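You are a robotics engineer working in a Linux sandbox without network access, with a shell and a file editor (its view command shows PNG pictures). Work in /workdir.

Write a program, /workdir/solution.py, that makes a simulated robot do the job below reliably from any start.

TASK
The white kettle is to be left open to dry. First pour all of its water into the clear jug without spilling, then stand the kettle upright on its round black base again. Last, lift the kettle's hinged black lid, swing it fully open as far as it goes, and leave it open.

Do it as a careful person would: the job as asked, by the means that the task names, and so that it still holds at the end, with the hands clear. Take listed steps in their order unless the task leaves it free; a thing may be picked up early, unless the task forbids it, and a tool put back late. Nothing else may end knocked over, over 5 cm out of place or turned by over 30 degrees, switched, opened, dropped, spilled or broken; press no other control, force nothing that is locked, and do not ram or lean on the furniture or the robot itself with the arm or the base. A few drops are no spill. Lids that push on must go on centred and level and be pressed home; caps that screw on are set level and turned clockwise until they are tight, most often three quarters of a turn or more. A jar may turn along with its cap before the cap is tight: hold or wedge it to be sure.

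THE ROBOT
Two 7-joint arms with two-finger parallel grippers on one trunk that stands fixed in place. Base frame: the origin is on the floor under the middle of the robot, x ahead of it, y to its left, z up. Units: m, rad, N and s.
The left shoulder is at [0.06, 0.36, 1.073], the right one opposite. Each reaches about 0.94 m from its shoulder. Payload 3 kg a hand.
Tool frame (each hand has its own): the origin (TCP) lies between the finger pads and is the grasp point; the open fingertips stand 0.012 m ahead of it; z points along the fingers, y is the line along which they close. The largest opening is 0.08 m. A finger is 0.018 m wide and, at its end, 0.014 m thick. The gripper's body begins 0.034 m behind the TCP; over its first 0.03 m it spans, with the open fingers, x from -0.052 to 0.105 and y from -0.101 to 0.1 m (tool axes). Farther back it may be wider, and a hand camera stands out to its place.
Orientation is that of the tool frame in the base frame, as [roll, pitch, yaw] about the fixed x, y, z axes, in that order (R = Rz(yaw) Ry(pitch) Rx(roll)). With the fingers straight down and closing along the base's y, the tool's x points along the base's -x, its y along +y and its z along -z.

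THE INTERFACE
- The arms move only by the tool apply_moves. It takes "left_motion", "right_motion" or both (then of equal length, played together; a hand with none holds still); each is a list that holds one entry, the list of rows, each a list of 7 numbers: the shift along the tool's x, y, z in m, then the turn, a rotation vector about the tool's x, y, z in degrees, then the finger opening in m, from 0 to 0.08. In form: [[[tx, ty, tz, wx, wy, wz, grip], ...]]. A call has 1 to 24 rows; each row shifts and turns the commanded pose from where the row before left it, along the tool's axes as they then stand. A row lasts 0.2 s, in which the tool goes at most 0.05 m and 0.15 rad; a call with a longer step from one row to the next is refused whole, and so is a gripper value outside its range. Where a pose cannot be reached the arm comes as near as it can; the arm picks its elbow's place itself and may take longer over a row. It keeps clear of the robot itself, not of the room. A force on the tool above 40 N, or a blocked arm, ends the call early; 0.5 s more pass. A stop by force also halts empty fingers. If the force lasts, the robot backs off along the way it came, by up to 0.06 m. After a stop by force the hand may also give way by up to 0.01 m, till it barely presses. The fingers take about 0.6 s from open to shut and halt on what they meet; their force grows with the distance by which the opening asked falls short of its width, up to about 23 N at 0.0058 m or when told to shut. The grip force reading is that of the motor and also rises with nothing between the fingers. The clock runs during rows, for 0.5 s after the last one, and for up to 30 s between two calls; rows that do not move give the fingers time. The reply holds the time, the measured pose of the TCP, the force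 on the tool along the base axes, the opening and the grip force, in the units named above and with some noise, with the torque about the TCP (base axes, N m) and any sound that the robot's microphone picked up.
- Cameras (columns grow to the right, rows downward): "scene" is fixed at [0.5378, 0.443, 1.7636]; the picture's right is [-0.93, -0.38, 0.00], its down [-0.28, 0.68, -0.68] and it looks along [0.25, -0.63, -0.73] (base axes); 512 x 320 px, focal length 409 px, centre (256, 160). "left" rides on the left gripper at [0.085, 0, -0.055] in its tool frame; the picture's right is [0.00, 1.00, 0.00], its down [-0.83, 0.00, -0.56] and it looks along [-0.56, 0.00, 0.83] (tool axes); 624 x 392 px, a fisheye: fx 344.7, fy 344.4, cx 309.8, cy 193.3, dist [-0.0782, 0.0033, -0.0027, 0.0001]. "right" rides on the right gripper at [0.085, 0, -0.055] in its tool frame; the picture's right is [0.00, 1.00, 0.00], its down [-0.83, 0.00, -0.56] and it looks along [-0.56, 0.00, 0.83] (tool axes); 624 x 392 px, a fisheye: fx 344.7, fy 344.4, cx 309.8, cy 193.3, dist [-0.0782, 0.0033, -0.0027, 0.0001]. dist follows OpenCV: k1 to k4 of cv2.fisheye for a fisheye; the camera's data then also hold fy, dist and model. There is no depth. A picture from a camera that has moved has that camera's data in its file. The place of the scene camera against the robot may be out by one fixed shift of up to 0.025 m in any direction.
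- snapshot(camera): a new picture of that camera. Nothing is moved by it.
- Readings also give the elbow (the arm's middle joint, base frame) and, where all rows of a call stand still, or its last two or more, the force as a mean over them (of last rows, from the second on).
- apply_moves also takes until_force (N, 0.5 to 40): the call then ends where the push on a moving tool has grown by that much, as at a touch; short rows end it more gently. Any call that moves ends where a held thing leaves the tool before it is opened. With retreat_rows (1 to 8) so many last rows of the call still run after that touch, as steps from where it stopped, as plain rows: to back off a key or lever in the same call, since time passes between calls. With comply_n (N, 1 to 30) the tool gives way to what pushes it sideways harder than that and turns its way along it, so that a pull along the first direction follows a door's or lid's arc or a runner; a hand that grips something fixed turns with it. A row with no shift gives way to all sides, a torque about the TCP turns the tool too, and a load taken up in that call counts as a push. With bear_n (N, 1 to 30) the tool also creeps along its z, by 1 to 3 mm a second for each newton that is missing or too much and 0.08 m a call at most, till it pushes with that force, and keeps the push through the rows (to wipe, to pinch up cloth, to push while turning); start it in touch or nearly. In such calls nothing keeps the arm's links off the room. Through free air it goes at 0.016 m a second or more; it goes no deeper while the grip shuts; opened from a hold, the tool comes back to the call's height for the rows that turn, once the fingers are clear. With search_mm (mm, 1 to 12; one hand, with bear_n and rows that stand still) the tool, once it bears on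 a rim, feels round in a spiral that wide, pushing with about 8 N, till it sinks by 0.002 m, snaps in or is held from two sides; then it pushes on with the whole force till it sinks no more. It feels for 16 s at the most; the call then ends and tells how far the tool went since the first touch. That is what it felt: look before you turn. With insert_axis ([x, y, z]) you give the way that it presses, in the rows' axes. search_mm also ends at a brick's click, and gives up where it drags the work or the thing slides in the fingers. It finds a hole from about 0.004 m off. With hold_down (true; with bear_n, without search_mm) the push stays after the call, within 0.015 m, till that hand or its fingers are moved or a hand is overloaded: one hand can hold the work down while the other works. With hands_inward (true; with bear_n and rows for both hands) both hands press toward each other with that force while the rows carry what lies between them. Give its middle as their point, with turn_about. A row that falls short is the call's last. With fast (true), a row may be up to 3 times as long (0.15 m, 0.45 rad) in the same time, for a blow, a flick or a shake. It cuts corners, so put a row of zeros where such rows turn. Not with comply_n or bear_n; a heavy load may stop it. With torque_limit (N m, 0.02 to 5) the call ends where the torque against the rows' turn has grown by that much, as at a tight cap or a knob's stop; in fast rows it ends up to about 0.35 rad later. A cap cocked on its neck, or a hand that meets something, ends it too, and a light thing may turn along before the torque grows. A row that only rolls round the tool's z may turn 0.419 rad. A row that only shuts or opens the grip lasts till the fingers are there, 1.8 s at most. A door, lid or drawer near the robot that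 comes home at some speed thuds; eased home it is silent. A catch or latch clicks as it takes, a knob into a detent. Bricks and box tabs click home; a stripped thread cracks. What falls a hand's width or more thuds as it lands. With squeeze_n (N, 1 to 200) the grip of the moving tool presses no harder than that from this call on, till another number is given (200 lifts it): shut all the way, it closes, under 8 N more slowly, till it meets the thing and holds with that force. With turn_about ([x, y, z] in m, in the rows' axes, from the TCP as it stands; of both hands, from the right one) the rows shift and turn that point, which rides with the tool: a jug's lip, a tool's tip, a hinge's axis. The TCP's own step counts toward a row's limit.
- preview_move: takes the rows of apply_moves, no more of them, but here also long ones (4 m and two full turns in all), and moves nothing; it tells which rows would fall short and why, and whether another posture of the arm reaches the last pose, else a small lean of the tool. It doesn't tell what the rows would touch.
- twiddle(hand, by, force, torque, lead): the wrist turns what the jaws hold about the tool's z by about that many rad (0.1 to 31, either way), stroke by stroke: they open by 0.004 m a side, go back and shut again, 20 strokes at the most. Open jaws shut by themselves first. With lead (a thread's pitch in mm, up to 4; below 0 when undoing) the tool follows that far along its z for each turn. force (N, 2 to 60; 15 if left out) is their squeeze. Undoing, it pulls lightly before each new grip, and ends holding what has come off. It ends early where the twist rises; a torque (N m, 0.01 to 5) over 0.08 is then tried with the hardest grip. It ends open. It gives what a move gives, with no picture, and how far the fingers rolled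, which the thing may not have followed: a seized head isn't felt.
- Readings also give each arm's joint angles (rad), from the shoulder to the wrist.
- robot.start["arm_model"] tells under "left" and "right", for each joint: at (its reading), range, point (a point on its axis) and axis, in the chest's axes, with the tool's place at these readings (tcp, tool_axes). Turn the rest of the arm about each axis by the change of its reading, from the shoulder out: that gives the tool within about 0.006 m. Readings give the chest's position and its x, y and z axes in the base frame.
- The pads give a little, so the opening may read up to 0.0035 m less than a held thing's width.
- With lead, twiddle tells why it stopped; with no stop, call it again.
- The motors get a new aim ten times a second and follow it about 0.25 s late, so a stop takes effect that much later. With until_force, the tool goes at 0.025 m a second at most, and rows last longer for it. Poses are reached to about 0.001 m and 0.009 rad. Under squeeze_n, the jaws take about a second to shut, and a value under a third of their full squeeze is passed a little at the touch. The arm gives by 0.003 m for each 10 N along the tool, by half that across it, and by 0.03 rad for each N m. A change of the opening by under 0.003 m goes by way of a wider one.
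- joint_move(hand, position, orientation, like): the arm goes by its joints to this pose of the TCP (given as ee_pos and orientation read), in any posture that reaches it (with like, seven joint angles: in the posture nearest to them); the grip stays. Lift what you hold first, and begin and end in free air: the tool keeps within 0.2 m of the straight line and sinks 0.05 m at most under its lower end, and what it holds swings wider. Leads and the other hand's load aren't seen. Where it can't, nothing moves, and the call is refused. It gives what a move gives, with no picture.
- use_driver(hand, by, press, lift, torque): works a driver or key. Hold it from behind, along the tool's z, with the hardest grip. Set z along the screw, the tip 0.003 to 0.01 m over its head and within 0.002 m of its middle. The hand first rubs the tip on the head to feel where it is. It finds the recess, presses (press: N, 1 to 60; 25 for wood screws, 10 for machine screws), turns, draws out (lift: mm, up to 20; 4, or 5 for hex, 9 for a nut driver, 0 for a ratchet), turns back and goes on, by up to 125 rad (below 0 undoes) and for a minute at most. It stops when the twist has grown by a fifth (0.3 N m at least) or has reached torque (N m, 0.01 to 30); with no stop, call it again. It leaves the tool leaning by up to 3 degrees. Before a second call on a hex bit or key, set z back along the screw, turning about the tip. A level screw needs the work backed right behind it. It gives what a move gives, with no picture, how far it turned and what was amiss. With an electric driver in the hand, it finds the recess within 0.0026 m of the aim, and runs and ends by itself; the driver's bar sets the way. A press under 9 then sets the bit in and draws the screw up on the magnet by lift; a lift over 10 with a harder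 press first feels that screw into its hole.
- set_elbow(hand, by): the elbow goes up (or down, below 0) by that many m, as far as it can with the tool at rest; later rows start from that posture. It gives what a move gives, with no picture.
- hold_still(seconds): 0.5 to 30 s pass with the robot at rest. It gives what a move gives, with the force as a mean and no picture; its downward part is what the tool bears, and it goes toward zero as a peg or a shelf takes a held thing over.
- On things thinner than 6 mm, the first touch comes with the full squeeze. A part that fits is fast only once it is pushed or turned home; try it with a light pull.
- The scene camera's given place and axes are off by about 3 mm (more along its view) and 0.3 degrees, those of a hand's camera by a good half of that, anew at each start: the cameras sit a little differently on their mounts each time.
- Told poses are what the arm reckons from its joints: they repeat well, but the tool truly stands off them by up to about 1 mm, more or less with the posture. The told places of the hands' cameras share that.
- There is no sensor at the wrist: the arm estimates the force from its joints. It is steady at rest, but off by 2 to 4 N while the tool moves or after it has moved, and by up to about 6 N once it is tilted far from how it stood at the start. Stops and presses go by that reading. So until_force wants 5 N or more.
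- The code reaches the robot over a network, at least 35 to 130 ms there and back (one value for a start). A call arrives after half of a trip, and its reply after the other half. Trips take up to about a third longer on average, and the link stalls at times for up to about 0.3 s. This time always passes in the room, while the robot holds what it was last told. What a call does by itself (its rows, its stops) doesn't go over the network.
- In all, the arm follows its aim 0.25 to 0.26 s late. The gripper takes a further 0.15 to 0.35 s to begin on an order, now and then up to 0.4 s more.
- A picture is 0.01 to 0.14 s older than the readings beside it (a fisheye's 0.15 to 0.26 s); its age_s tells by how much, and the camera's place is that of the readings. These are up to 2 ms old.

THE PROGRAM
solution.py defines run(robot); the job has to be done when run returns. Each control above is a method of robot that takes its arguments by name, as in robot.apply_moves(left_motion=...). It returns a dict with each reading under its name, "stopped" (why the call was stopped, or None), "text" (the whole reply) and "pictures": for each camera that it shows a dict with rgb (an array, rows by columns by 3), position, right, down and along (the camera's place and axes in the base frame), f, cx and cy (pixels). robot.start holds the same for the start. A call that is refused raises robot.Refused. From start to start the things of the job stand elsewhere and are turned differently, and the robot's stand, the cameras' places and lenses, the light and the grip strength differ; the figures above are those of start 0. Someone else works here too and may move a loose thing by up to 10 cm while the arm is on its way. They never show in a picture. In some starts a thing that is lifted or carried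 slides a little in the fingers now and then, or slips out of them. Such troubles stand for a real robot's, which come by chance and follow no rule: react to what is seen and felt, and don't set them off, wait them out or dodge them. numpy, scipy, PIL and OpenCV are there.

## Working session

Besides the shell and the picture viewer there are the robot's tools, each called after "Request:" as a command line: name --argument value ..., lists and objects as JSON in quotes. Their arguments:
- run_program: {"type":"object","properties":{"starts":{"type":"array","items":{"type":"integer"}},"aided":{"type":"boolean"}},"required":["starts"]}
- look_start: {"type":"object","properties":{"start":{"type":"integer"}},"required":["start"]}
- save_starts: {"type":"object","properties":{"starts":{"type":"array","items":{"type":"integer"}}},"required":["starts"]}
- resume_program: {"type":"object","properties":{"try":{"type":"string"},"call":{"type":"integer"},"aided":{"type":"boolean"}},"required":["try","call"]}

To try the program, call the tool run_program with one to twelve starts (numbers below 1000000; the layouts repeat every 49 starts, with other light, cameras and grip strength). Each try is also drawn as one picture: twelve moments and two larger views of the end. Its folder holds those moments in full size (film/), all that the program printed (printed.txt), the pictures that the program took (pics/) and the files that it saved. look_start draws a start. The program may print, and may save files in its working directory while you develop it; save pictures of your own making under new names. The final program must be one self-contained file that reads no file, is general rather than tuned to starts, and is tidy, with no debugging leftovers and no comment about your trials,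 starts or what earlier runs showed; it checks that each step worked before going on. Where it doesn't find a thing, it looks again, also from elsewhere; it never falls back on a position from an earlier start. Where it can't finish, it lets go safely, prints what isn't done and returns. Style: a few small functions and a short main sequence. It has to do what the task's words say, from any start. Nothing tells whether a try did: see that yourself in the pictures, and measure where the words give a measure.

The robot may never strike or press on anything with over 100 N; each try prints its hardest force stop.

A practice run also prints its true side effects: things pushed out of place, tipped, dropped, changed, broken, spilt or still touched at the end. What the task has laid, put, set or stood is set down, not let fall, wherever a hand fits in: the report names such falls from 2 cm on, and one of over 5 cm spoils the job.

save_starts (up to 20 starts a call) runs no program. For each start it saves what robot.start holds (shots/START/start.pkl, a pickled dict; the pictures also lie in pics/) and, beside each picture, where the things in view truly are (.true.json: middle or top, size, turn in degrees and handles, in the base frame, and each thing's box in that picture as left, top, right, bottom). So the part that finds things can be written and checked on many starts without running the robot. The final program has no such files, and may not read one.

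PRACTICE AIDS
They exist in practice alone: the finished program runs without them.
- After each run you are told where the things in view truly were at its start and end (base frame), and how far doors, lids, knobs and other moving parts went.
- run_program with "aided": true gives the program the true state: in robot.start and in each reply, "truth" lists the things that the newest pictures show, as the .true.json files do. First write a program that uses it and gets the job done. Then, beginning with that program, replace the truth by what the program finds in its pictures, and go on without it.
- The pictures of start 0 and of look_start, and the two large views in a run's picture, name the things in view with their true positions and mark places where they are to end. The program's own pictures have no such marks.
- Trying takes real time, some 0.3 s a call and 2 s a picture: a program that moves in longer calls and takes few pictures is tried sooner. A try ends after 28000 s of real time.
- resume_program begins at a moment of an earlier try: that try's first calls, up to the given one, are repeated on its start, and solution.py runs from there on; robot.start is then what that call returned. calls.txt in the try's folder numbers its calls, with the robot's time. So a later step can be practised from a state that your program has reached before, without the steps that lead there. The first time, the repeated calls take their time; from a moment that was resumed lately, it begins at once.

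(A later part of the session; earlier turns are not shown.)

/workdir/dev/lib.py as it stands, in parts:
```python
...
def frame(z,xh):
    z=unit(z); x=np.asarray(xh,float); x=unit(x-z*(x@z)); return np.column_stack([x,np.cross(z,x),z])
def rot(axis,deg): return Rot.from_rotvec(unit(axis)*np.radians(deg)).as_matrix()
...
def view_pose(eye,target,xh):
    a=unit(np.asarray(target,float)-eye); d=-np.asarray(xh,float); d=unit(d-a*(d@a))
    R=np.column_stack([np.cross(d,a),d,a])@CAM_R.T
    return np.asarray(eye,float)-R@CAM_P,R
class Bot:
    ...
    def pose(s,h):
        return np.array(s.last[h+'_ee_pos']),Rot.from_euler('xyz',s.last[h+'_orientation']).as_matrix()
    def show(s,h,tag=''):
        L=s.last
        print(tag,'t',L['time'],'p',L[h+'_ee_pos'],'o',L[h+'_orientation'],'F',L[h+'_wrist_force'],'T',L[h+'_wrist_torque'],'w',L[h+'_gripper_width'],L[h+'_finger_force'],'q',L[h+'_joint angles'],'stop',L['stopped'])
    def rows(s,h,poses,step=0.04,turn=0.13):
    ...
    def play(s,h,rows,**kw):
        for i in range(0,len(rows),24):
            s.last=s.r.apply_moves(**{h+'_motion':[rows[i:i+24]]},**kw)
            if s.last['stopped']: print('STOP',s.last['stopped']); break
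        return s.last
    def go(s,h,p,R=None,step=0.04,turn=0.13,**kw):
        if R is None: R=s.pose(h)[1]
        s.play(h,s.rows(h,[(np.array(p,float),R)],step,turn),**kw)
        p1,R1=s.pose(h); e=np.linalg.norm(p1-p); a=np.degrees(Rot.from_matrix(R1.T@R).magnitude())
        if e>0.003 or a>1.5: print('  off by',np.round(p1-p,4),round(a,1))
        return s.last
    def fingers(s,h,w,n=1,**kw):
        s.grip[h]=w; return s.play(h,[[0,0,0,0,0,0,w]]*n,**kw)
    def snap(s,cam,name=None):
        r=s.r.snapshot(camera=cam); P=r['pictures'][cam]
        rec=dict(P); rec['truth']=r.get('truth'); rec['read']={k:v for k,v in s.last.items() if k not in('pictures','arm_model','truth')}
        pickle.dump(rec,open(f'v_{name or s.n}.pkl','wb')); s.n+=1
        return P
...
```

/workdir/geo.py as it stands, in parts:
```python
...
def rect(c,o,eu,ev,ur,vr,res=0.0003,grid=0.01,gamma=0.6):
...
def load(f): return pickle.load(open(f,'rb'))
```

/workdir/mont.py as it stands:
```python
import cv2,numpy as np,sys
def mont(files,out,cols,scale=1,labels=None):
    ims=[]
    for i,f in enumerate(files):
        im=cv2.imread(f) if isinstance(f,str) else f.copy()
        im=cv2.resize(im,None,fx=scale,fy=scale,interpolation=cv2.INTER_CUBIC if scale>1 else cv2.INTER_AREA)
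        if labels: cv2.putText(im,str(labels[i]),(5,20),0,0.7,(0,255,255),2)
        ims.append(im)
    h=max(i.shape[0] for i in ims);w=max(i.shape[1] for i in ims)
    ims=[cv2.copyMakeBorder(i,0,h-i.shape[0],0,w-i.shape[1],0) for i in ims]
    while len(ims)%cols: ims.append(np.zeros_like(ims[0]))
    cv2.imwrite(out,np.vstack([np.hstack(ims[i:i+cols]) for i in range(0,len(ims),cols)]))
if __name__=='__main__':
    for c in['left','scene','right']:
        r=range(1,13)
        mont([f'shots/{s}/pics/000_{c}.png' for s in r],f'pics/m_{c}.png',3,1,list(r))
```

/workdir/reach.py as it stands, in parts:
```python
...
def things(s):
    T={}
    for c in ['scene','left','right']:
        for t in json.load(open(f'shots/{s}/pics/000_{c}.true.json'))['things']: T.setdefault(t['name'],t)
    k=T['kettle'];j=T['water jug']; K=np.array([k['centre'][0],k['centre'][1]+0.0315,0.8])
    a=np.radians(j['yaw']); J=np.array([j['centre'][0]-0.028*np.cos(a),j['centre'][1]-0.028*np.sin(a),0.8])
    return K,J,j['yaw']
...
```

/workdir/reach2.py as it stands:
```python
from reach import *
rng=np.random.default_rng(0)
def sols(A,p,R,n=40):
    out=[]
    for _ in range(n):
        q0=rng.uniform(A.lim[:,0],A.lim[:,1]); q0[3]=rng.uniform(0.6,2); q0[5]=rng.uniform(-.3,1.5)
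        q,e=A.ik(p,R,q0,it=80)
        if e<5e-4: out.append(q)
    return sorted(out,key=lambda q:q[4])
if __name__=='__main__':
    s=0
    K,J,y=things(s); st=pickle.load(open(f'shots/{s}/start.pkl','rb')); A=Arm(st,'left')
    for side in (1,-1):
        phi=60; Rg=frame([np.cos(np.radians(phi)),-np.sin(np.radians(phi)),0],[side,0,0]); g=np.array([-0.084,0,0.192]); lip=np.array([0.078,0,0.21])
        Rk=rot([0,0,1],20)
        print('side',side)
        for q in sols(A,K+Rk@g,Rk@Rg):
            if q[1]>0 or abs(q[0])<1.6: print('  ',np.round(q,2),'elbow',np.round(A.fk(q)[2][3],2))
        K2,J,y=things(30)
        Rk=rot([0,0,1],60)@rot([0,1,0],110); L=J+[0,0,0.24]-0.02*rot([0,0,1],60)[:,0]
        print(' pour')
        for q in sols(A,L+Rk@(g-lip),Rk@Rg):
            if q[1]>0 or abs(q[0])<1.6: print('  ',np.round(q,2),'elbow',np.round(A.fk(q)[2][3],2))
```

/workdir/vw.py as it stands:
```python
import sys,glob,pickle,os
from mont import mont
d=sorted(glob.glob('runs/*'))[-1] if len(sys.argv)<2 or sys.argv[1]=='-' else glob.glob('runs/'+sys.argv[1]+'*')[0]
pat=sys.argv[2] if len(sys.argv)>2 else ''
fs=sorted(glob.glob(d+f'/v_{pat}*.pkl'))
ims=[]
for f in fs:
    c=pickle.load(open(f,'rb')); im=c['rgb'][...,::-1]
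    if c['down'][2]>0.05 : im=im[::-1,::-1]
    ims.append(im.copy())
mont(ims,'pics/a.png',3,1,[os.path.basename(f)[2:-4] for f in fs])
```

```bash
cd /workdir; cat > reach3.py <<'E'
from reach2 import *
for s in (0,18):
    K,J,y=things(s); st=pickle.load(open(f'shots/{s}/start.pkl','rb')); A=Arm(st,'left')
    phi=60; Rg=frame([np.cos(np.radians(phi)),-np.sin(np.radians(phi)),0],[1,0,0]); g=np.array([-0.084,0,0.192]); lip=np.array([0.078,0,0.21])
    for sd in (30,40,50):
        Rk=rot([0,0,1],sd)
        print('start',s,'s',sd)
        for q in sols(A,K+Rk@g,Rk@Rg,24):
            if q[1]>0 and abs(q[2])<2: print('  ',np.round(q,2),'elbow',np.round(A.fk(q)[2][3],2))
for s in (30,42):
    K2,J,y=things(s)
    for th in (0,45,110):
        Rk=rot([0,0,1],75)@rot([0,1,0],th); L=J+[0,0,0.24+0.1*(th==0)]-0.02*rot([0,0,1],60)[:,0]
        print(' pour',s,th)
        for q in sols(A,L+Rk@(g-lip),Rk@Rg,20):
            if q[1]>0 and abs(q[2])<2: print('  ',np.round(q,2),'elbow',np.round(A.fk(q)[2][3],2))
E
python3 reach3.py; python3 -c "
from geo import *
import glob
# wall/counter edges
c=load('runs/004_start1/v_k0.pkl')
from mont import mont
mont([rect(load('runs/004_start1/v_%s.pkl'%n),[0.73,-0.152,0.8],[0,-1,0],[1,0,0],(-0.6,0.3),(-0.25,0.3),res=0.001,grid=0.02) for n in ('k0','j0')],'pics/a.png',2)
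"
```

```text
start 0 s 30
   [ 0.48  0.98  0.45  1.2  -2.81  0.66  0.93] elbow [0.31 0.19 1.19]
   [ 0.95  0.96 -0.27  1.14 -2.6   0.51  1.32] elbow [0.26 0.13 1.19]
   [ 1.3   1.61 -1.24  1.07  0.7  -0.41 -0.87] elbow [0.22 0.08 1.03]
   [ 1.25  1.55 -1.06  0.99  0.8  -0.45 -1.16] elbow [0.23 0.08 1.04]
start 0 s 40
   [ 0.31  1.2   0.87  1.13 -2.81  0.88  0.53] elbow [0.34 0.2  1.14]
   [ 0.32  1.2   0.86  1.13 -2.8   0.88  0.53] elbow [0.34 0.2  1.14]
   [ 0.63  1.03  0.3   1.08 -2.5   0.74  0.79] elbow [0.3  0.16 1.17]
   [ 0.93  1.03 -0.23  1.03 -2.23  0.58  0.97] elbow [0.26 0.12 1.17]
   [ 1.38  1.68 -1.68  1.09 -0.62 -0.06  0.77] elbow [0.2  0.07 1.05]
   [ 1.38  1.68 -1.68  1.09 -0.62 -0.06  0.77] elbow [0.2  0.07 1.05]
   [ 1.38  1.68 -1.68  1.09 -0.62 -0.06  0.77] elbow [0.2  0.07 1.05]
start 0 s 50
   [ 0.54  1.21  0.63  0.91 -2.51  0.95  0.49] elbow [0.31 0.15 1.12]
   [ 0.72  1.15  0.25  0.88 -2.24  0.85  0.6 ] elbow [0.29 0.13 1.13]
   [ 1.19  1.31 -0.9   0.84 -1.3   0.46  0.68] elbow [0.24 0.09 1.11]
   [ 1.33  1.61 -1.49  0.94 -0.38  0.24  0.37] elbow [0.21 0.07 1.06]
   [ 1.34  1.65 -1.55  0.95 -0.23  0.22  0.29] elbow [0.21 0.07 1.05]
   [ 1.34  1.67 -1.57  0.95 -0.18  0.22  0.26] elbow [0.21 0.07 1.04]
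   [ 1.34  1.67 -1.57  0.95 -0.17  0.22  0.26] elbow [0.21 0.07 1.04]
start 18 s 30
   [ 0.99  0.61 -0.28  1.75 -2.81  0.76  1.49] elbow [0.22 0.17 1.29]
   [ 0.98  0.61 -0.28  1.75 -2.81  0.76  1.49] elbow [0.22 0.17 1.29]
   [ 1.1   0.64 -0.41  1.74 -2.8   0.74  1.56] elbow [0.2  0.15 1.28]
start 18 s 40
   [ 0.06  0.87  0.86  1.74 -2.81  1.06  0.76] elbow [0.33 0.28 1.24]
   [ 0.32  0.71  0.53  1.72 -2.69  0.97  0.94] elbow [0.29 0.24 1.27]
   [ 1.61  1.11 -1.14  1.56 -2.33  0.39  1.81] elbow [0.12 0.06 1.18]
   [ 1.61  1.54 -1.25  1.67  0.64 -0.51 -0.71] elbow [0.13 0.04 1.06]
   [ 1.61  1.53 -1.24  1.66  0.65 -0.51 -0.73] elbow [0.13 0.04 1.06]
   [ 1.59  1.51 -1.21  1.65  0.68 -0.53 -0.79] elbow [0.13 0.04 1.06]
start 18 s 50
   [ 0.34  0.81  0.6   1.63 -2.53  1.12  0.78] elbow [0.3  0.23 1.24]
   [ 0.59  0.73  0.28  1.6  -2.4   1.02  0.89] elbow [0.27 0.19 1.26]
   [ 1.07  0.75 -0.33  1.56 -2.19  0.81  1.08] elbow [0.21 0.13 1.25]
   [ 1.51  1.03 -0.99  1.51 -1.9   0.47  1.28] elbow [0.15 0.07 1.2 ]
   [ 1.63  1.29 -1.31  1.48 -1.67  0.23  1.37] elbow [0.12 0.05 1.14]
   [ 1.67  1.53 -1.54  1.49 -1.4   0.03  1.35] elbow [0.11 0.04 1.08]
   [ 1.41  1.5  -1.01  1.04  1.83 -0.53 -2.14] elbow [0.18 0.06 1.05]
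   [ 1.41  1.5  -1.01  1.04  1.83 -0.53 -2.14] elbow [0.18 0.06 1.05]
 pour 30 0
   [ 1.17  1.41 -1.48  1.12 -0.22  0.32  0.04] elbow [0.26 0.1  1.12]
   [ 1.15  1.68 -1.77  1.1   0.53  0.36 -0.37] elbow [0.26 0.1  1.06]
 pour 30 45
   [ 0.03  0.91  0.81  1.09 -1.89  0.85  0.66] elbow [0.34 0.29 1.22]
   [ 0.98  0.96 -0.91  1.17 -0.35  0.27  0.29] elbow [0.28 0.16 1.21]
   [ 1.12  1.2  -1.25  1.16  0.49  0.29 -0.2 ] elbow [0.26 0.12 1.16]
   [ 1.15  1.39 -1.49  1.11  0.96  0.4  -0.41] elbow [0.26 0.11 1.12]
   [ 1.11  1.68 -1.91  1.08  1.5   0.63 -0.52] elbow [0.27 0.11 1.07]
 pour 30 110
   [-0.49  1.13  1.31  1.12 -1.28  0.48  0.65] elbow [0.36 0.43 1.19]
   [-0.27  0.81  0.74  1.21 -0.45  0.23  0.31] elbow [0.34 0.38 1.25]
   [-0.23  0.78  0.67  1.22 -0.31  0.22  0.23] elbow [0.33 0.37 1.25]
   [-0.19  0.75  0.61  1.23 -0.2   0.21  0.16] elbow [0.33 0.36 1.26]
   [ 0.16  0.67  0.13  1.2   0.56  0.25 -0.32] elbow [0.32 0.31 1.27]
   [ 0.86  1.01 -1.22  1.12  1.77  0.74 -0.61] elbow [0.3  0.2  1.22]
 pour 42 0
   [ 1.51  1.58 -1.78  1.34 -2.68 -0.47 -3.59] elbow [0.16 0.05 1.09]
   [ 1.03  0.33 -0.43  1.91 -1.94  0.96  0.81] elbow [0.18 0.23 1.35]
   [ 1.73  1.68 -1.59  1.95  0.95  0.08 -0.86] elbow [0.09 0.04 1.04]
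   [ 1.49  1.25 -1.23  1.4   2.27 -0.53 -2.59] elbow [0.16 0.06 1.15]
   [ 1.49  1.25 -1.23  1.4   2.27 -0.53 -2.6 ] elbow [0.16 0.06 1.15]
   [ 1.49  1.25 -1.23  1.4   2.27 -0.53 -2.6 ] elbow [0.16 0.06 1.15]
   [ 1.49  1.25 -1.23  1.4   2.27 -0.53 -2.6 ] elbow [0.16 0.06 1.15]
 pour 42 45
   [ 1.46  0.96 -1.41  1.4  -2.81 -0.41 -3.35] elbow [0.17 0.11 1.24]
   [-0.62  1.61  1.86  2.05 -2.69  1.65  0.45] elbow [0.36 0.48 1.08]
   [ 1.47  1.02 -1.53  1.44 -2.5  -0.43 -3.59] elbow [0.17 0.1  1.23]
   [-0.52  0.37  1.14  1.93 -1.9   0.83  1.05] elbow [0.23 0.37 1.35]
   [-0.11  0.23  0.64  1.91 -1.79  0.67  1.1 ] elbow [0.2  0.33 1.37]
   [ 0.9   0.21 -0.47  1.9  -1.66  0.49  1.14] elbow [0.17 0.28 1.37]
   [ 1.7   0.93 -1.39  2.02  0.66 -0.04 -0.49] elbow [0.11 0.09 1.25]
   [ 1.7   1.68 -1.76  1.91  1.73  0.58 -0.98] elbow [0.1  0.04 1.05]
   [ 1.23  0.64 -0.7   1.53  1.99 -0.53 -2.18] elbow [0.19 0.15 1.29]
   [ 1.37  0.77 -1.    1.44  2.47 -0.43 -2.53] elbow [0.18 0.13 1.27]
   [ 1.39  0.79 -1.04  1.43  2.58 -0.42 -2.61] elbow [0.18 0.12 1.27]
 pour 42 110
   [-0.4   0.4   0.54  1.41 -2.62 -0.43 -3.57] elbow [0.25 0.39 1.34]
   [-1.01  0.33  1.32  2.05  0.36 -0.05 -0.32] elbow [0.19 0.42 1.37]
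   [-0.82  0.23  1.16  1.97  0.94  0.02 -0.79] elbow [0.19 0.38 1.37]
   [-0.78  0.21  1.11  1.96  1.    0.03 -0.83] elbow [0.18 0.38 1.37]
   [-0.19  0.12  0.47  1.92  1.25  0.14 -0.99] elbow [0.18 0.34 1.38]
   [-0.18  0.12  0.46  1.92  1.26  0.14 -0.99] elbow [0.18 0.34 1.38]
   [-0.8   0.72  1.49  1.51  2.04 -0.53 -2.31] elbow [0.27 0.46 1.31]
   [-0.8   0.72  1.49  1.51  2.04 -0.53 -2.31] elbow [0.27 0.46 1.31]
   [-0.66  0.53  1.1   1.39  2.78 -0.42 -2.86] elbow [0.26 0.42 1.33]
```

View /workdir/pics/a.png

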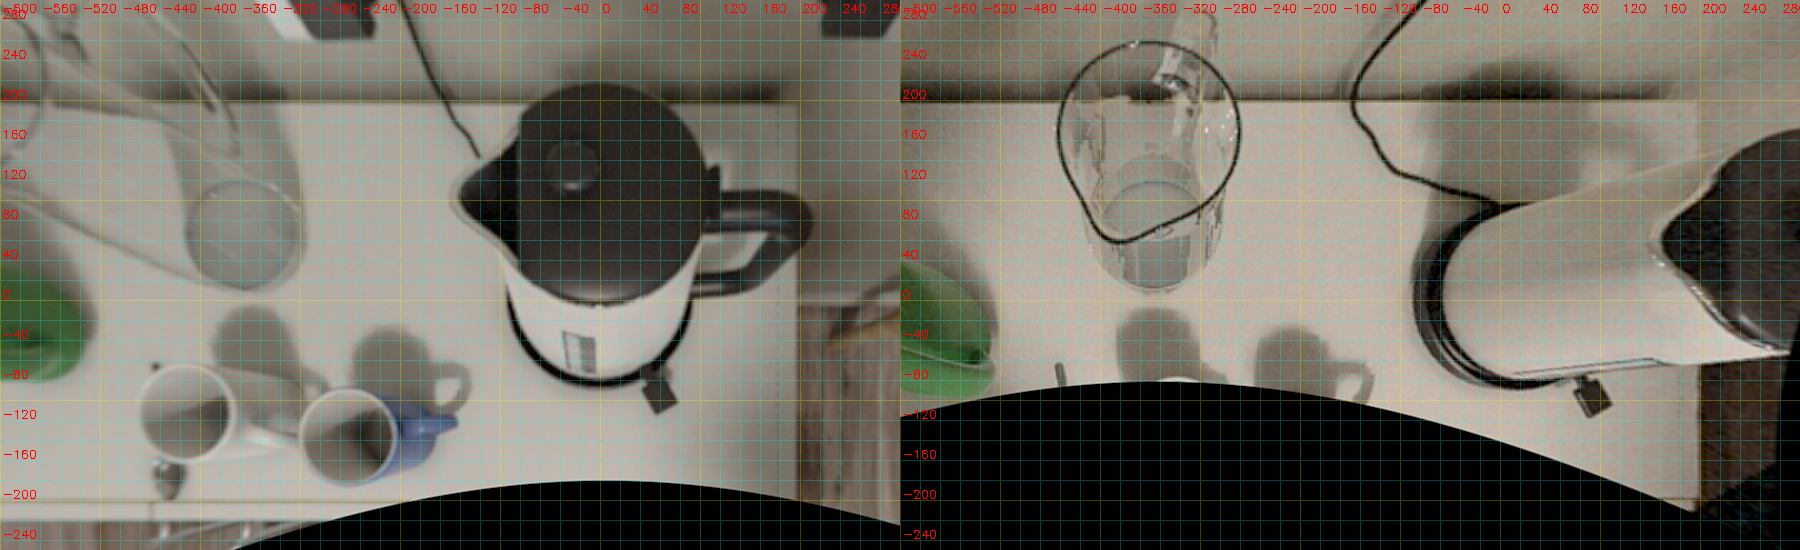

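```bash
cd /workdir; cat >> dev/lib.py <<'E'
def kpose(tr):
    """True kettle frame (origin on the axis, 16 mm under its foot; x to the spout) from the aid."""
    T={t['name']:t for t in tr}; k=T['kettle']
    M=[[-0.0315,0,0.114],[-0.125,0,0.129]]; W=[k['centre'],k['handles'][0]]
    if 'kettle lid' in T:
        l=T['kettle lid']; M+=[[-0.062,0,0.215],[-0.062,-0.1,0.215]]; W+=[l['pivot'],np.array(l['pivot'])+0.1*np.array(l['axis'])]
    else: return None
    M=np.array(M);W=np.array(W); R=Rot.align_vectors(W-W.mean(0),M-M.mean(0))[0].as_matrix()
    return W.mean(0)-R@M.mean(0),R
def ktell(robot,b,h,cam,tag='',name=None):
    P=b.snap(cam,name) if name else None
    tr=pickle.load(open(f'v_{name}.pkl','rb'))['truth'] if name else robot.snapshot(camera=cam)['truth']
    try: o,R=kpose(tr)
    except Exception: print(tag,'no truth'); return None
    p,Rt=b.pose(h); L=b.last
    print(tag,'K',np.round(o,4),'ypr',np.round(Rot.from_matrix(R).as_euler('ZYX',degrees=True),1),'tcp in K',np.round(R.T@(p-o),4),'F',L[h+'_wrist_force'],'T',L[h+'_wrist_torque'],'w',L[h+'_gripper_width'],L[h+'_finger_force'],[t['now'] for t in tr if t['name']=='kettle lid'])
    return o,R
E
cat > dev/e3.py <<'E'
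def run(robot):
    b=Bot(robot)
    K,Rk=kpose(robot.start['truth']); print(K,Rk)
    Z=[0,0,1]
    Rg=rot(Z,-25)@frame([np.cos(.45),0,-np.sin(.45)],[0,0,-1]); g=np.array([-0.1245,0,0.125])
    R=Rk@Rg; G=K+Rk@g
    b.go('right',G-0.08*R[:,2]+[0,0,0.12],R); b.show('right')
    b.grip['right']=0.06
    b.go('right',G-0.08*R[:,2],R); b.show('right')
    b.go('right',G,R,step=0.02); b.show('right')
    b.fingers('right',0.0); b.show('right','grip')
    for a0 in (0,-15,-30):
        poses=[(K+rot(Z,a)@Rk@g,rot(Z,a)@R) for a in np.arange(a0-2.5,a0-15.1,-2.5)]
        b.play('right',b.rows('right',poses)); ktell(robot,b,'right','left','turn')
    b.fingers('right',0.06); p,R=b.pose('right'); b.go('right',p-0.08*R[:,2],R)
    p,Rv=view_pose(K+[-0.10,-0.30,0.30],K+[0,0,0.12],[-0.3,-1,-1]); b.go('right',p,Rv); b.show('right')
    K,Rk=ktell(robot,b,'right','right','turned','a')
    phi=np.radians(60); Rg=frame([np.cos(phi),-np.sin(phi),0],[1,0,0]); g=np.array([-0.084,0,0.192])
    R=Rk@Rg; G=K+Rk@g+0.001*R[:,2]
    b.last=robot.joint_move(hand='left',position=list(G-0.1*R[:,2]+[0,0,0.1]),orientation=list(Rot.from_matrix(R).as_euler('xyz')),like=[0.8,0.7,0,1.6,-2.2,0.9,0.9]); b.show('left'); print(b.last['text'][:300])
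    b.grip['left']=0.05
    b.go('left',G-0.08*R[:,2],R); b.show('left'); b.snap('left','b')
    b.go('left',G,R,step=0.015); b.show('left'); b.snap('left','c')
    ktell(robot,b,'left','right','at','d')
    b.fingers('left',0.0); b.last=robot.hold_still(seconds=1); ktell(robot,b,'left','right','grip')
    for i in range(5):
        b.go('left',G+[0,0,0.008*(i+1)],R,step=0.004); ktell(robot,b,'left','right',i)
    b.last=robot.hold_still(seconds=5); ktell(robot,b,'left','right','held','e'); b.snap('left','f'); b.show('left')
E
cat dev/lib.py dev/e3.py > solution.py
```

```text
(no output)
```

Request:
run_program --starts '[0]' --aided true

```text
start 0: the program ran to its end; ended at 40 s after 36 calls; force stops 0; side effects: kettle is still touched; kettle lid was not taken as far as it goes; picture: runs/006_start0/film.png
truly, at the start (base frame, m): kettle middle [0.78, -0.234, 0.914], turned -90.0 degrees; water jug middle [0.856, 0.08, 0.905], turned 76.0 degrees; kettle lid middle [0.78, -0.206, 1.015], turned to -0.0 degrees (shut 0.0, open 82.0)
truly, at the end (base frame, m): kettle middle [0.757, -0.227, 0.95], turned -134.0 degrees; water jug middle [0.856, 0.08, 0.905], turned 76.0 degrees; kettle lid middle [0.777, -0.204, 1.05], turned to -0.0 degrees (shut 0.0, open 82.0); kettle switch middle [0.671, -0.181, 0.872], turned to 0.0 degrees (shut 0.0, open 14.0); kettle base middle [0.78, -0.202, 0.811], turned -90.0 degrees; mug middle [0.65, -0.02, 0.847], turned -80.0 degrees; kettle base plug middle [0.982, -0.05, 0.97], turned -90.0 degrees; kettle base cord middle [0.937, -0.091, 0.833]; mug middle [0.66, 0.11, 0.847], turned -110.0 degrees
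truly, parts that move: kettle lid turns from 0 (shut) to 82 (open) degrees: -0 at the start, -0 to -0 on the way, -0 at the end; kettle switch turns from 0 (shut) to 14 (open) degrees: 0 at the start, 0 to 0 on the way, 0 at the end
.162, 0.297, -0.394, 1.698, 0.614, 1.185, -1.723] stop None
turned K [ 0.7803 -0.2031  0.7997] ypr [44.8  0.2 -0.1] tcp in K [-0.1935 -0.0969  0.2882] F [0.1, 2.4, 0.2] T [-0.38, -0.04, -0.02] w 0.0602 0.0 [-0.0]
 t 21.0 p [0.6255, -0.2362, 1.0925] o [1.569, 0.0, 1.311] F [0.0, 0.4, 1.0] T [-0.15, 0.14, -0.1] w 0.0799 0.1 q [0.867, 0.599, 0.047, 1.531, -2.199, 0.841, 0.792] stop None
time: 21.0
left_ee_pos: [0.6255, -0.2362, 1.0925]
left_orientation: [1.569, 0.0, 1.311]
left_wrist_force: [0.0, 0.4, 1.0]
left_wrist_torque: [-0.15, 0.14, -0.1]
left_gripper_width: 0.0799
left_finger_force: 0.1
left_joint angles: [0.867, 0.599, 0.047, 1.531, -2.199, 0.841, 0.792]
left_elbow: [0.2161
 t 22.3 p [0.6438, -0.241, 0.9912] o [1.574, 0.007, 1.302] F [0.5, 0.3, 1.6] T [-0.01, 0.18, -0.06] w 0.05 0.1 q [0.864, 0.794, 0.04, 1.447, -2.292, 0.892, 0.925] stop None
 t 24.1 p [0.7224, -0.2611, 0.9929] o [1.572, 0.002, 1.307] F [-0.4, 0.6, 1.9] T [-0.09, 0.18, -0.07] w 0.05 0.0 q [0.782, 1.07, 0.056, 0.97, -2.234, 0.719, 0.75] stop None
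at K [ 0.7803 -0.2031  0.7997] ypr [44.8  0.2 -0.1] tcp in K [-0.0826 -0.0005  0.1929] F [-0.4, 0.6, 1.9] T [-0.09, 0.18, -0.07] w 0.05 0.0 [-0.0]
grip K [ 0.7802 -0.2044  0.7998] ypr [44.7  0.1 -0.2] tcp in K [-0.0822 -0.0008  0.1947] F [-0.1, -0.6, 4.3] T [-0.2, 0.34, -0.05] w 0.0251 23.1 [-0.0]
  off by [ 0.0002  0.0001 -0.0053] 0.5
0 K [ 0.7802 -0.2044  0.7998] ypr [44.7  0.1 -0.2] tcp in K [-0.0821 -0.0008  0.1948] F [0.6, -0.5, -4.5] T [-0.33, 0.33, -0.09] w 0.0251 23.3 [-0.0]
  off by [ 0.0006 -0.0003  0.0038] 0.6
1 K [ 0.7802 -0.2067  0.8155] ypr [45.9  0.8 -0.8] tcp in K [-0.0826 -0.      0.1952] F [0.4, 0.5, -9.0] T [-0.49, 0.74, -0.23] w 0.0257 23.0 [-0.0]
2 K [ 0.7799 -0.2075  0.8186] ypr [45.9  1.2 -1.1] tcp in K [-0.0833 -0.0004  0.195 ] F [1.3, 0.4, -9.5] T [-0.61, 0.71, -0.16] w 0.0257 23.1 [-0.0]
3 K [ 0.7766 -0.2091  0.8264] ypr [46.9  1.8 -1.1] tcp in K [-8.290e-02  1.000e-04  1.951e-01] F [1.1, -0.2, -10.1] T [-0.58, 0.59, -0.15] w 0.0257 22.5 [-0.0]
4 K [ 0.7781 -0.2082  0.8346] ypr [46.2  1.6 -1.3] tcp in K [-0.083  -0.001   0.1954] F [0.6, 0.3, -10.4] T [-0.55, 0.61, -0.16] w 0.0259 22.9 [-0.0]
held K [ 0.7792 -0.209   0.8354] ypr [46.3  1.6 -1.7] tcp in K [-0.0831 -0.0011  0.1949] F [0.9, 0.7, -10.1] T [-0.55, 0.62, -0.18] w 0.0259 22.8 [-0.0]
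 t 39.6 p [0.7222, -0.2618, 1.0325] o [1.573, 0.002, 1.308] F [0.9, 0.7, -10.1] T [-0.55, 0.62, -0.18] w 0.0259 22.8 q [0.778, 1.005, 0.059, 0.991, -2.197, 0.695, 0.7] stop None
```

```bash
cd /workdir; cat $(ls -d runs/* | tail -1)/printed.txt; python3 vw.py
```

```text
[ 0.77999376 -0.20245523  0.79986367] [[-2.85358155e-04 -9.99999956e-01 -8.18541422e-05]
 [ 9.99998117e-01 -2.85514751e-04  1.91952261e-03]
 [-1.91954589e-03 -8.13062367e-05  9.99998154e-01]]
 t 3.1 p [0.7499, -0.3923, 1.0788] o [-3.133, 1.119, -2.004] F [-0.8, 3.4, -0.1] T [-0.38, 0.06, -0.22] w 0.0799 0.0 q [0.066, 0.415, -0.405, 1.728, 1.377, 1.314, -2.051] stop None
 t 4.4 p [0.7495, -0.391, 0.9609] o [3.138, 1.117, -2.003] F [-0.6, 3.5, -0.3] T [-0.35, -0.07, -0.18] w 0.0599 0.2 q [0.019, 0.588, -0.344, 1.742, 1.464, 1.285, -2.236] stop None
 t 5.8 p [0.78, -0.3275, 0.9251] o [-3.138, 1.119, -2.007] F [0.6, 3.1, 1.8] T [-0.59, 0.03, -0.1] w 0.0599 0.0 q [0.096, 0.688, -0.302, 1.67, 1.562, 1.185, -2.239] stop None
grip t 7.2 p [0.78, -0.3273, 0.9253] o [-3.126, 1.122, -1.997] F [0.7, 3.7, 1.6] T [-0.62, 0.03, -0.05] w 0.0232 23.2 q [0.096, 0.686, -0.3, 1.672, 1.566, 1.183, -2.246] stop None
turn K [ 0.7798 -0.2026  0.7999] ypr [75.   0.2  0.3] tcp in K [-0.1243  0.0005  0.1251] F [-1.0, 4.0, -0.4] T [-0.75, -0.75, -0.45] w 0.0232 23.2 [-0.0]
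turn K [ 0.7797 -0.2031  0.7997] ypr [59.9  0.2 -0.1] tcp in K [-1.244e-01  1.000e-04  1.255e-01] F [0.0, 3.0, -0.1] T [-0.9, -0.51, -0.35] w 0.0232 22.9 [-0.0]
turn K [ 0.7805 -0.2027  0.8001] ypr [44.7 -0.   0.2] tcp in K [-0.1245  0.0005  0.1261] F [0.8, 3.0, 0.1] T [-0.86, -0.43, -0.43] w 0.0232 22.9 [-0.0]
 t 17.2 p [0.7119, -0.4073, 1.0887] o [-3.128, 0.454, -1.871] F [0.1, 2.4, 0.2] T [-0.38, -0.04, -0.02] w 0.0602 0.0 q [0.162, 0.297, -0.394, 1.698, 0.614, 1.185, -1.723] stop None
turned K [ 0.7803 -0.2031  0.7997] ypr [44.8  0.2 -0.1] tcp in K [-0.1935 -0.0969  0.2882] F [0.1, 2.4, 0.2] T [-0.38, -0.04, -0.02] w 0.0602 0.0 [-0.0]
 t 21.0 p [0.6255, -0.2362, 1.0925] o [1.569, 0.0, 1.311] F [0.0, 0.4, 1.0] T [-0.15, 0.14, -0.1] w 0.0799 0.1 q [0.867, 0.599, 0.047, 1.531, -2.199, 0.841, 0.792] stop None
time: 21.0
left_ee_pos: [0.6255, -0.2362, 1.0925]
left_orientation: [1.569, 0.0, 1.311]
left_wrist_force: [0.0, 0.4, 1.0]
left_wrist_torque: [-0.15, 0.14, -0.1]
left_gripper_width: 0.0799
left_finger_force: 0.1
left_joint angles: [0.867, 0.599, 0.047, 1.531, -2.199, 0.841, 0.792]
left_elbow: [0.2161
 t 22.3 p [0.6438, -0.241, 0.9912] o [1.574, 0.007, 1.302] F [0.5, 0.3, 1.6] T [-0.01, 0.18, -0.06] w 0.05 0.1 q [0.864, 0.794, 0.04, 1.447, -2.292, 0.892, 0.925] stop None
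 t 24.1 p [0.7224, -0.2611, 0.9929] o [1.572, 0.002, 1.307] F [-0.4, 0.6, 1.9] T [-0.09, 0.18, -0.07] w 0.05 0.0 q [0.782, 1.07, 0.056, 0.97, -2.234, 0.719, 0.75] stop None
at K [ 0.7803 -0.2031  0.7997] ypr [44.8  0.2 -0.1] tcp in K [-0.0826 -0.0005  0.1929] F [-0.4, 0.6, 1.9] T [-0.09, 0.18, -0.07] w 0.05 0.0 [-0.0]
grip K [ 0.7802 -0.2044  0.7998] ypr [44.7  0.1 -0.2] tcp in K [-0.0822 -0.0008  0.1947] F [-0.1, -0.6, 4.3] T [-0.2, 0.34, -0.05] w 0.0251 23.1 [-0.0]
  off by [ 0.0002  0.0001 -0.0053] 0.5
0 K [ 0.7802 -0.2044  0.7998] ypr [44.7  0.1 -0.2] tcp in K [-0.0821 -0.0008  0.1948] F [0.6, -0.5, -4.5] T [-0.33, 0.33, -0.09] w 0.0251 23.3 [-0.0]
  off by [ 0.0006 -0.0003  0.0038] 0.6
1 K [ 0.7802 -0.2067  0.8155] ypr [45.9  0.8 -0.8] tcp in K [-0.0826 -0.      0.1952] F [0.4, 0.5, -9.0] T [-0.49, 0.74, -0.23] w 0.0257 23.0 [-0.0]
2 K [ 0.7799 -0.2075  0.8186] ypr [45.9  1.2 -1.1] tcp in K [-0.0833 -0.0004  0.195 ] F [1.3, 0.4, -9.5] T [-0.61, 0.71, -0.16] w 0.0257 23.1 [-0.0]
3 K [ 0.7766 -0.2091  0.8264] ypr [46.9  1.8 -1.1] tcp in K [-8.290e-02  1.000e-04  1.951e-01] F [1.1, -0.2, -10.1] T [-0.58, 0.59, -0.15] w 0.0257 22.5 [-0.0]
4 K [ 0.7781 -0.2082  0.8346] ypr [46.2  1.6 -1.3] tcp in K [-0.083  -0.001   0.1954] F [0.6, 0.3, -10.4] T [-0.55, 0.61, -0.16] w 0.0259 22.9 [-0.0]
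held K [ 0.7792 -0.209   0.8354] ypr [46.3  1.6 -1.7] tcp in K [-0.0831 -0.0011  0.1949] F [0.9, 0.7, -10.1] T [-0.55, 0.62, -0.18] w 0.0259 22.8 [-0.0]
 t 39.6 p [0.7222, -0.2618, 1.0325] o [1.573, 0.002, 1.308] F [0.9, 0.7, -10.1] T [-0.55, 0.62, -0.18] w 0.0259 22.8 q [0.778, 1.005, 0.059, 0.991, -2.197, 0.695, 0.7] stop None
```

View /workdir/pics/a.png

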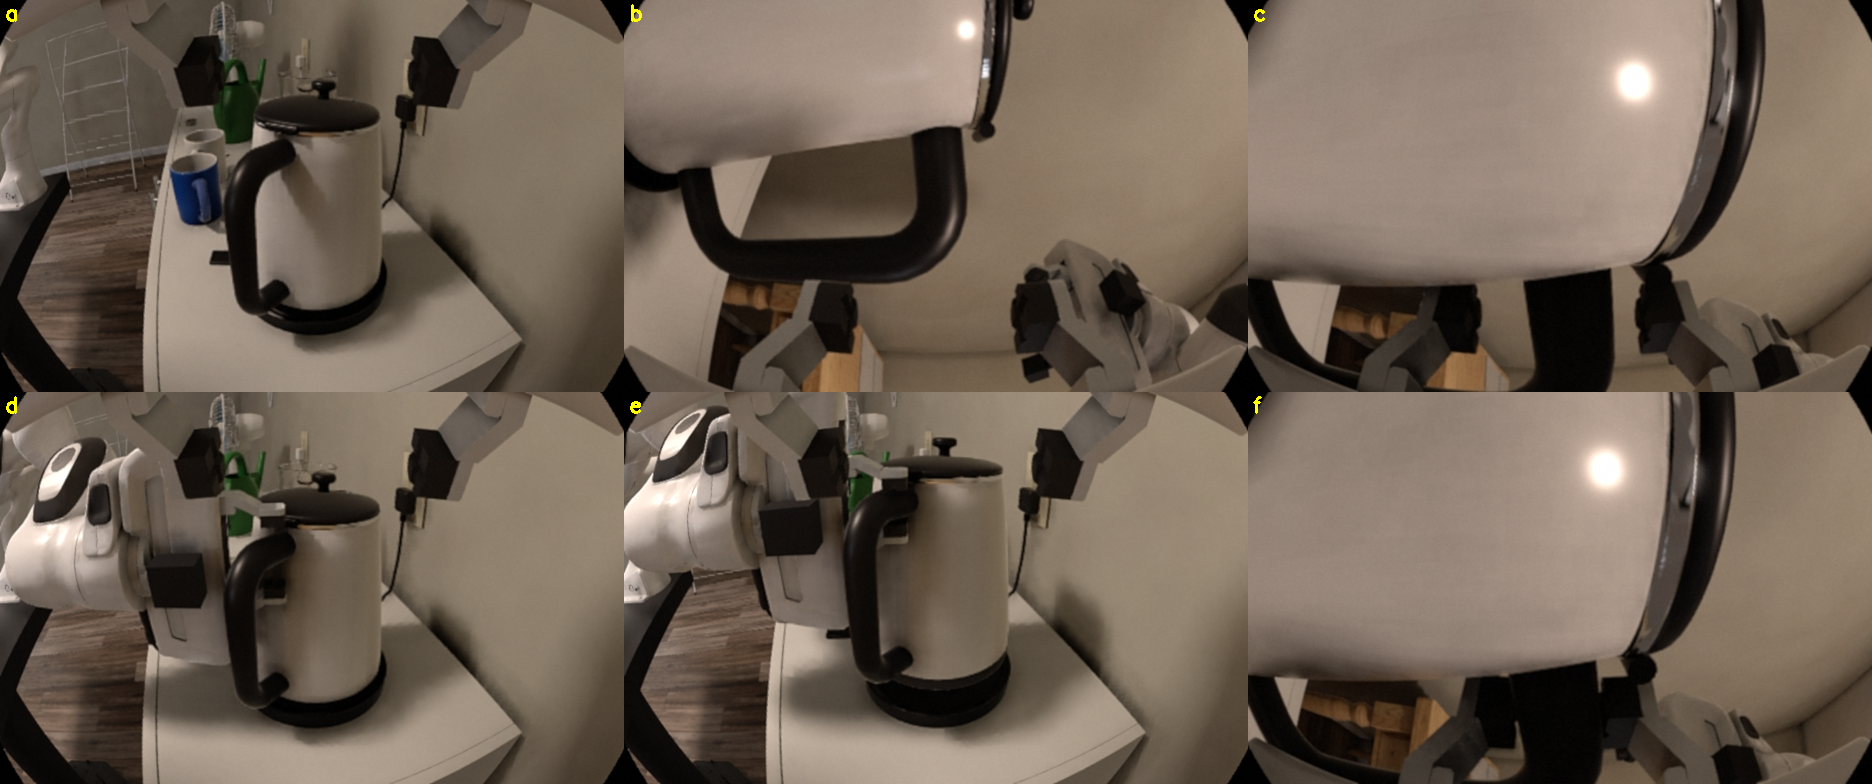

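```bash
cd /workdir; python3 -c "
from geo import *
from mont import mont
a=np.radians(-20); e=np.array([np.cos(a),np.sin(a),0]); f=np.array([-np.sin(a),np.cos(a),0])
C=np.array([0.813,0.188,0.8])
mont([rect(load('runs/004_start1/v_%s.pkl'%n),C+[0,0,0.209],e,f,(-0.11,0.11),(-0.08,0.08),res=0.00035) for n in ('j0','j1','j2','j3')]+[rect(load('runs/004_start1/v_%s.pkl'%n),C+[0,0,0.008],e,f,(-0.11,0.11),(-0.08,0.08),res=0.00035) for n in ('j1','j2')]+[rect(load('runs/004_start1/v_%s.pkl'%n),C,e,[0,0,1],(-0.11,0.11),(0.06,0.22),res=0.00035) for n in ('k0','k2','k3')],'pics/a.png',3)
"
```

```text
(no output)
```

View /workdir/pics/a.png

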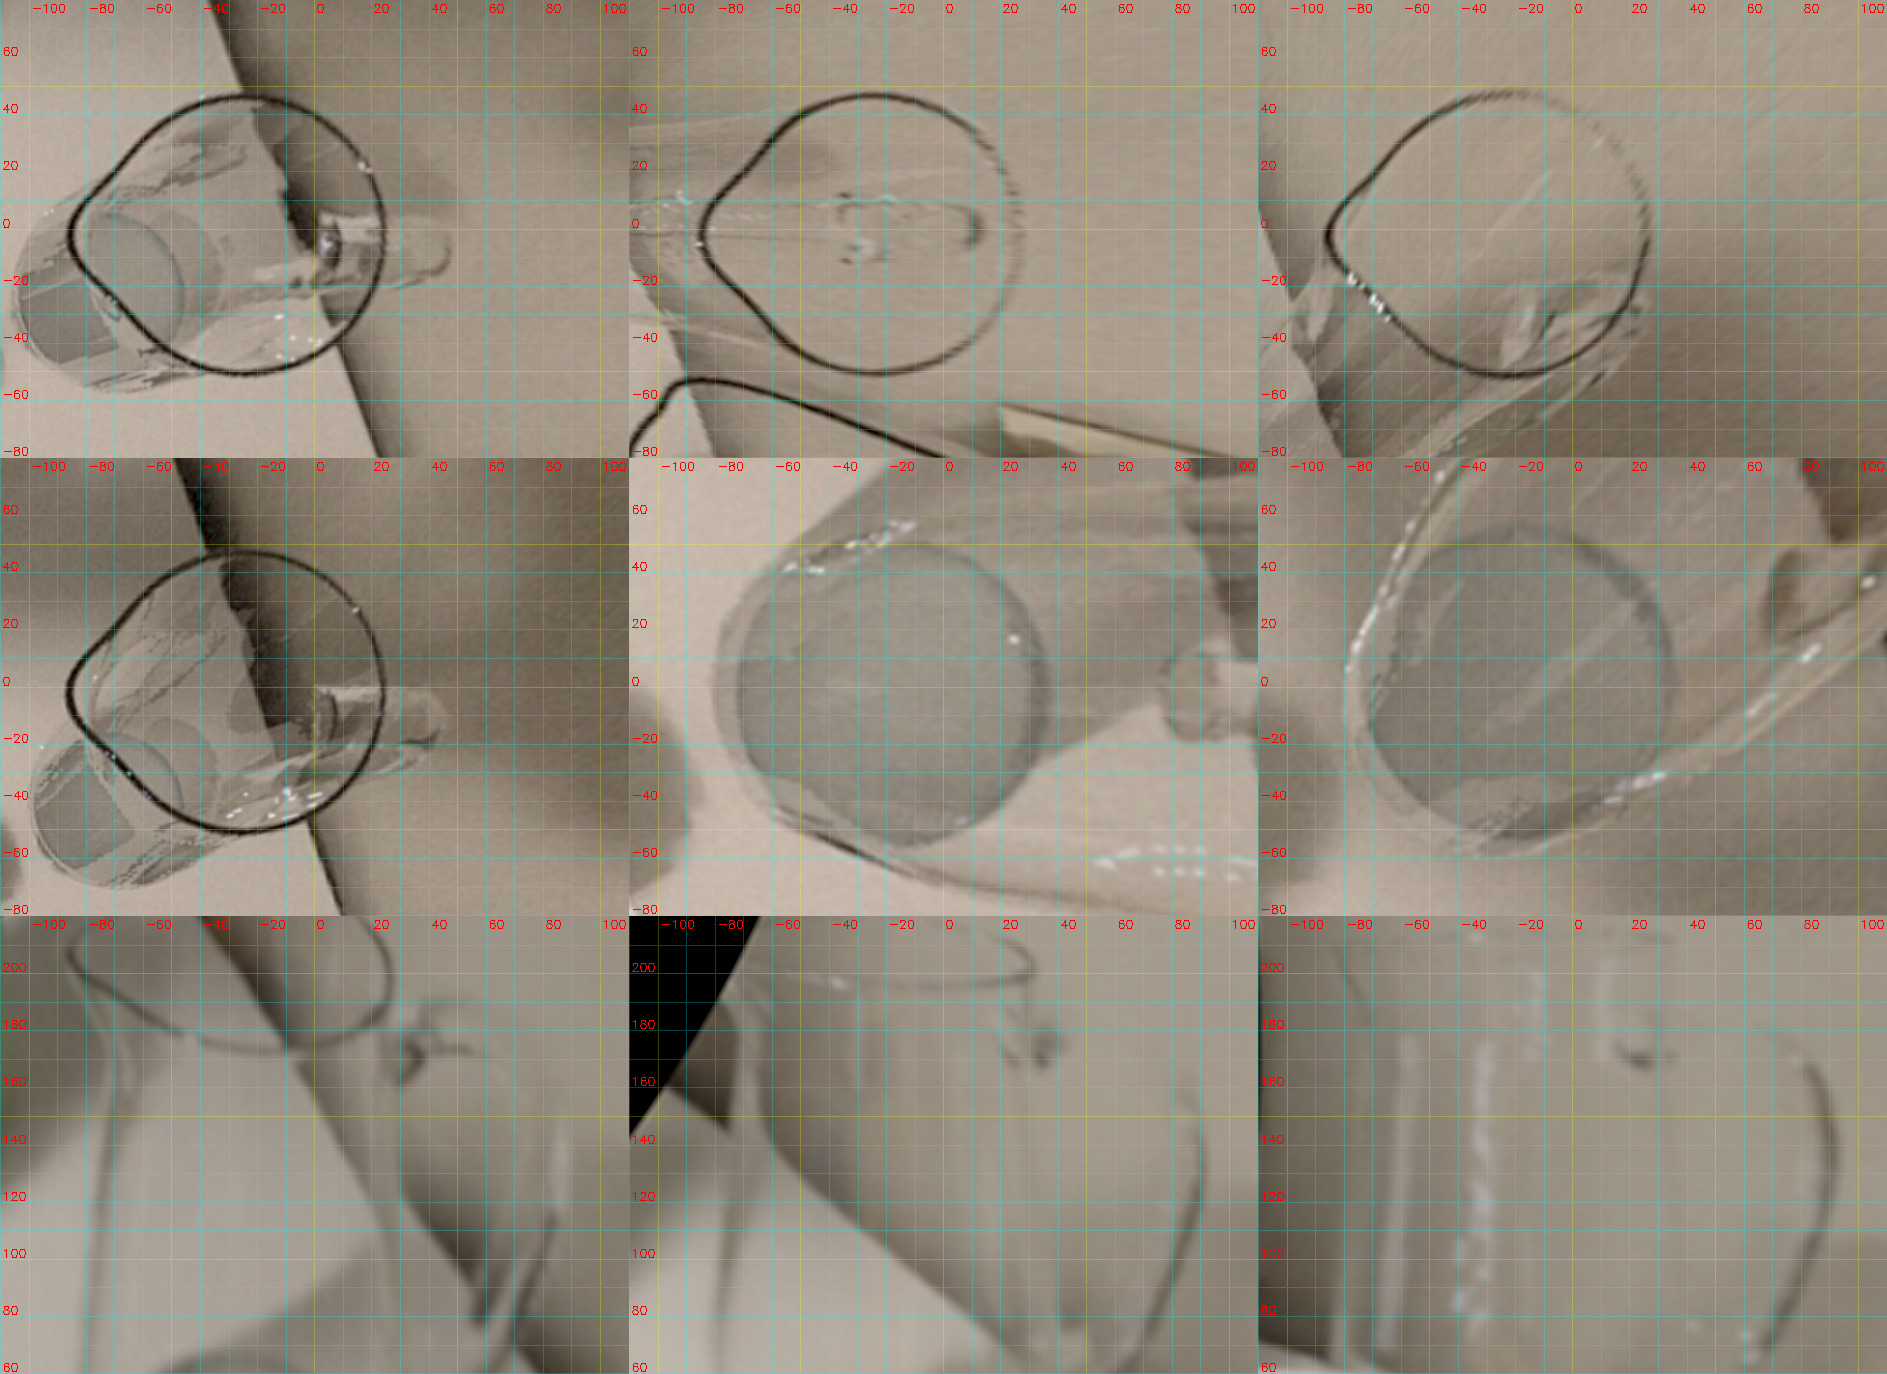

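```bash
cd /workdir; cat > dev/e4.py <<'E'
def run(robot):
    b=Bot(robot); b.grip['right']=0.08
    Z=[0,0,1]
    a=np.radians(76); J=np.array([0.856-0.0245*np.cos(a),0.08-0.0245*np.sin(a),0.8])
    K,Rk=ktell(robot,b,'left','right','held')
    p,R=b.pose('left'); Rg=Rk.T@R; g=Rk.T@(p-K); lip=np.array([0.076,0,0.209])
    def hand(L,s,th):
        Rk=rot(Z,s)@rot([0,1,0],th); return L+Rk@(g-lip),Rk@Rg
    b.go('left',p+[0,0,0.06],R,step=0.015)
    b.snap('right','a0')
    s=72; d=rot(Z,s)[:,0]
    b.go('left',*hand(J-0.07*d+[0,0,0.32],s,0),step=0.02,turn=0.06); b.show('left')
    ktell(robot,b,'left','right','over','a1')
    p,Rv=view_pose(J+[-0.34,-0.16,0.22],J+[0,-0.05,0.24],[0,1,0]); b.go('right',[0.5,-0.35,1.1]);b.go('right',p,Rv); b.show('right')
    for th in range(0,125,5):
        h=np.interp(th,[0,40,60,80],[0.32,0.265,0.245,0.235]); back=np.interp(th,[0,40,60,90],[0.07,0.025,0.02,0.012])
        b.go('left',*hand(J-back*d+[0,0,h],s,th),step=0.01,turn=0.02)
        if th>=40: b.last=robot.hold_still(seconds=1)
        if th%10==0: r=ktell(robot,b,'left','right',th,'b%03d'%th); print('    lip',np.round(r[0]+r[1]@lip-J,4) if r else None,b.last['left_joint angles'])
        else: print(th,b.last['left_wrist_force'],b.last['left_wrist_torque'])
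    b.last=robot.hold_still(seconds=4); ktell(robot,b,'left','right','end','c'); print(b.last['text']); print(robot.snapshot(camera='right')['truth'])
E
cat dev/lib.py dev/e4.py > solution.py
```

```text
(no output)
```

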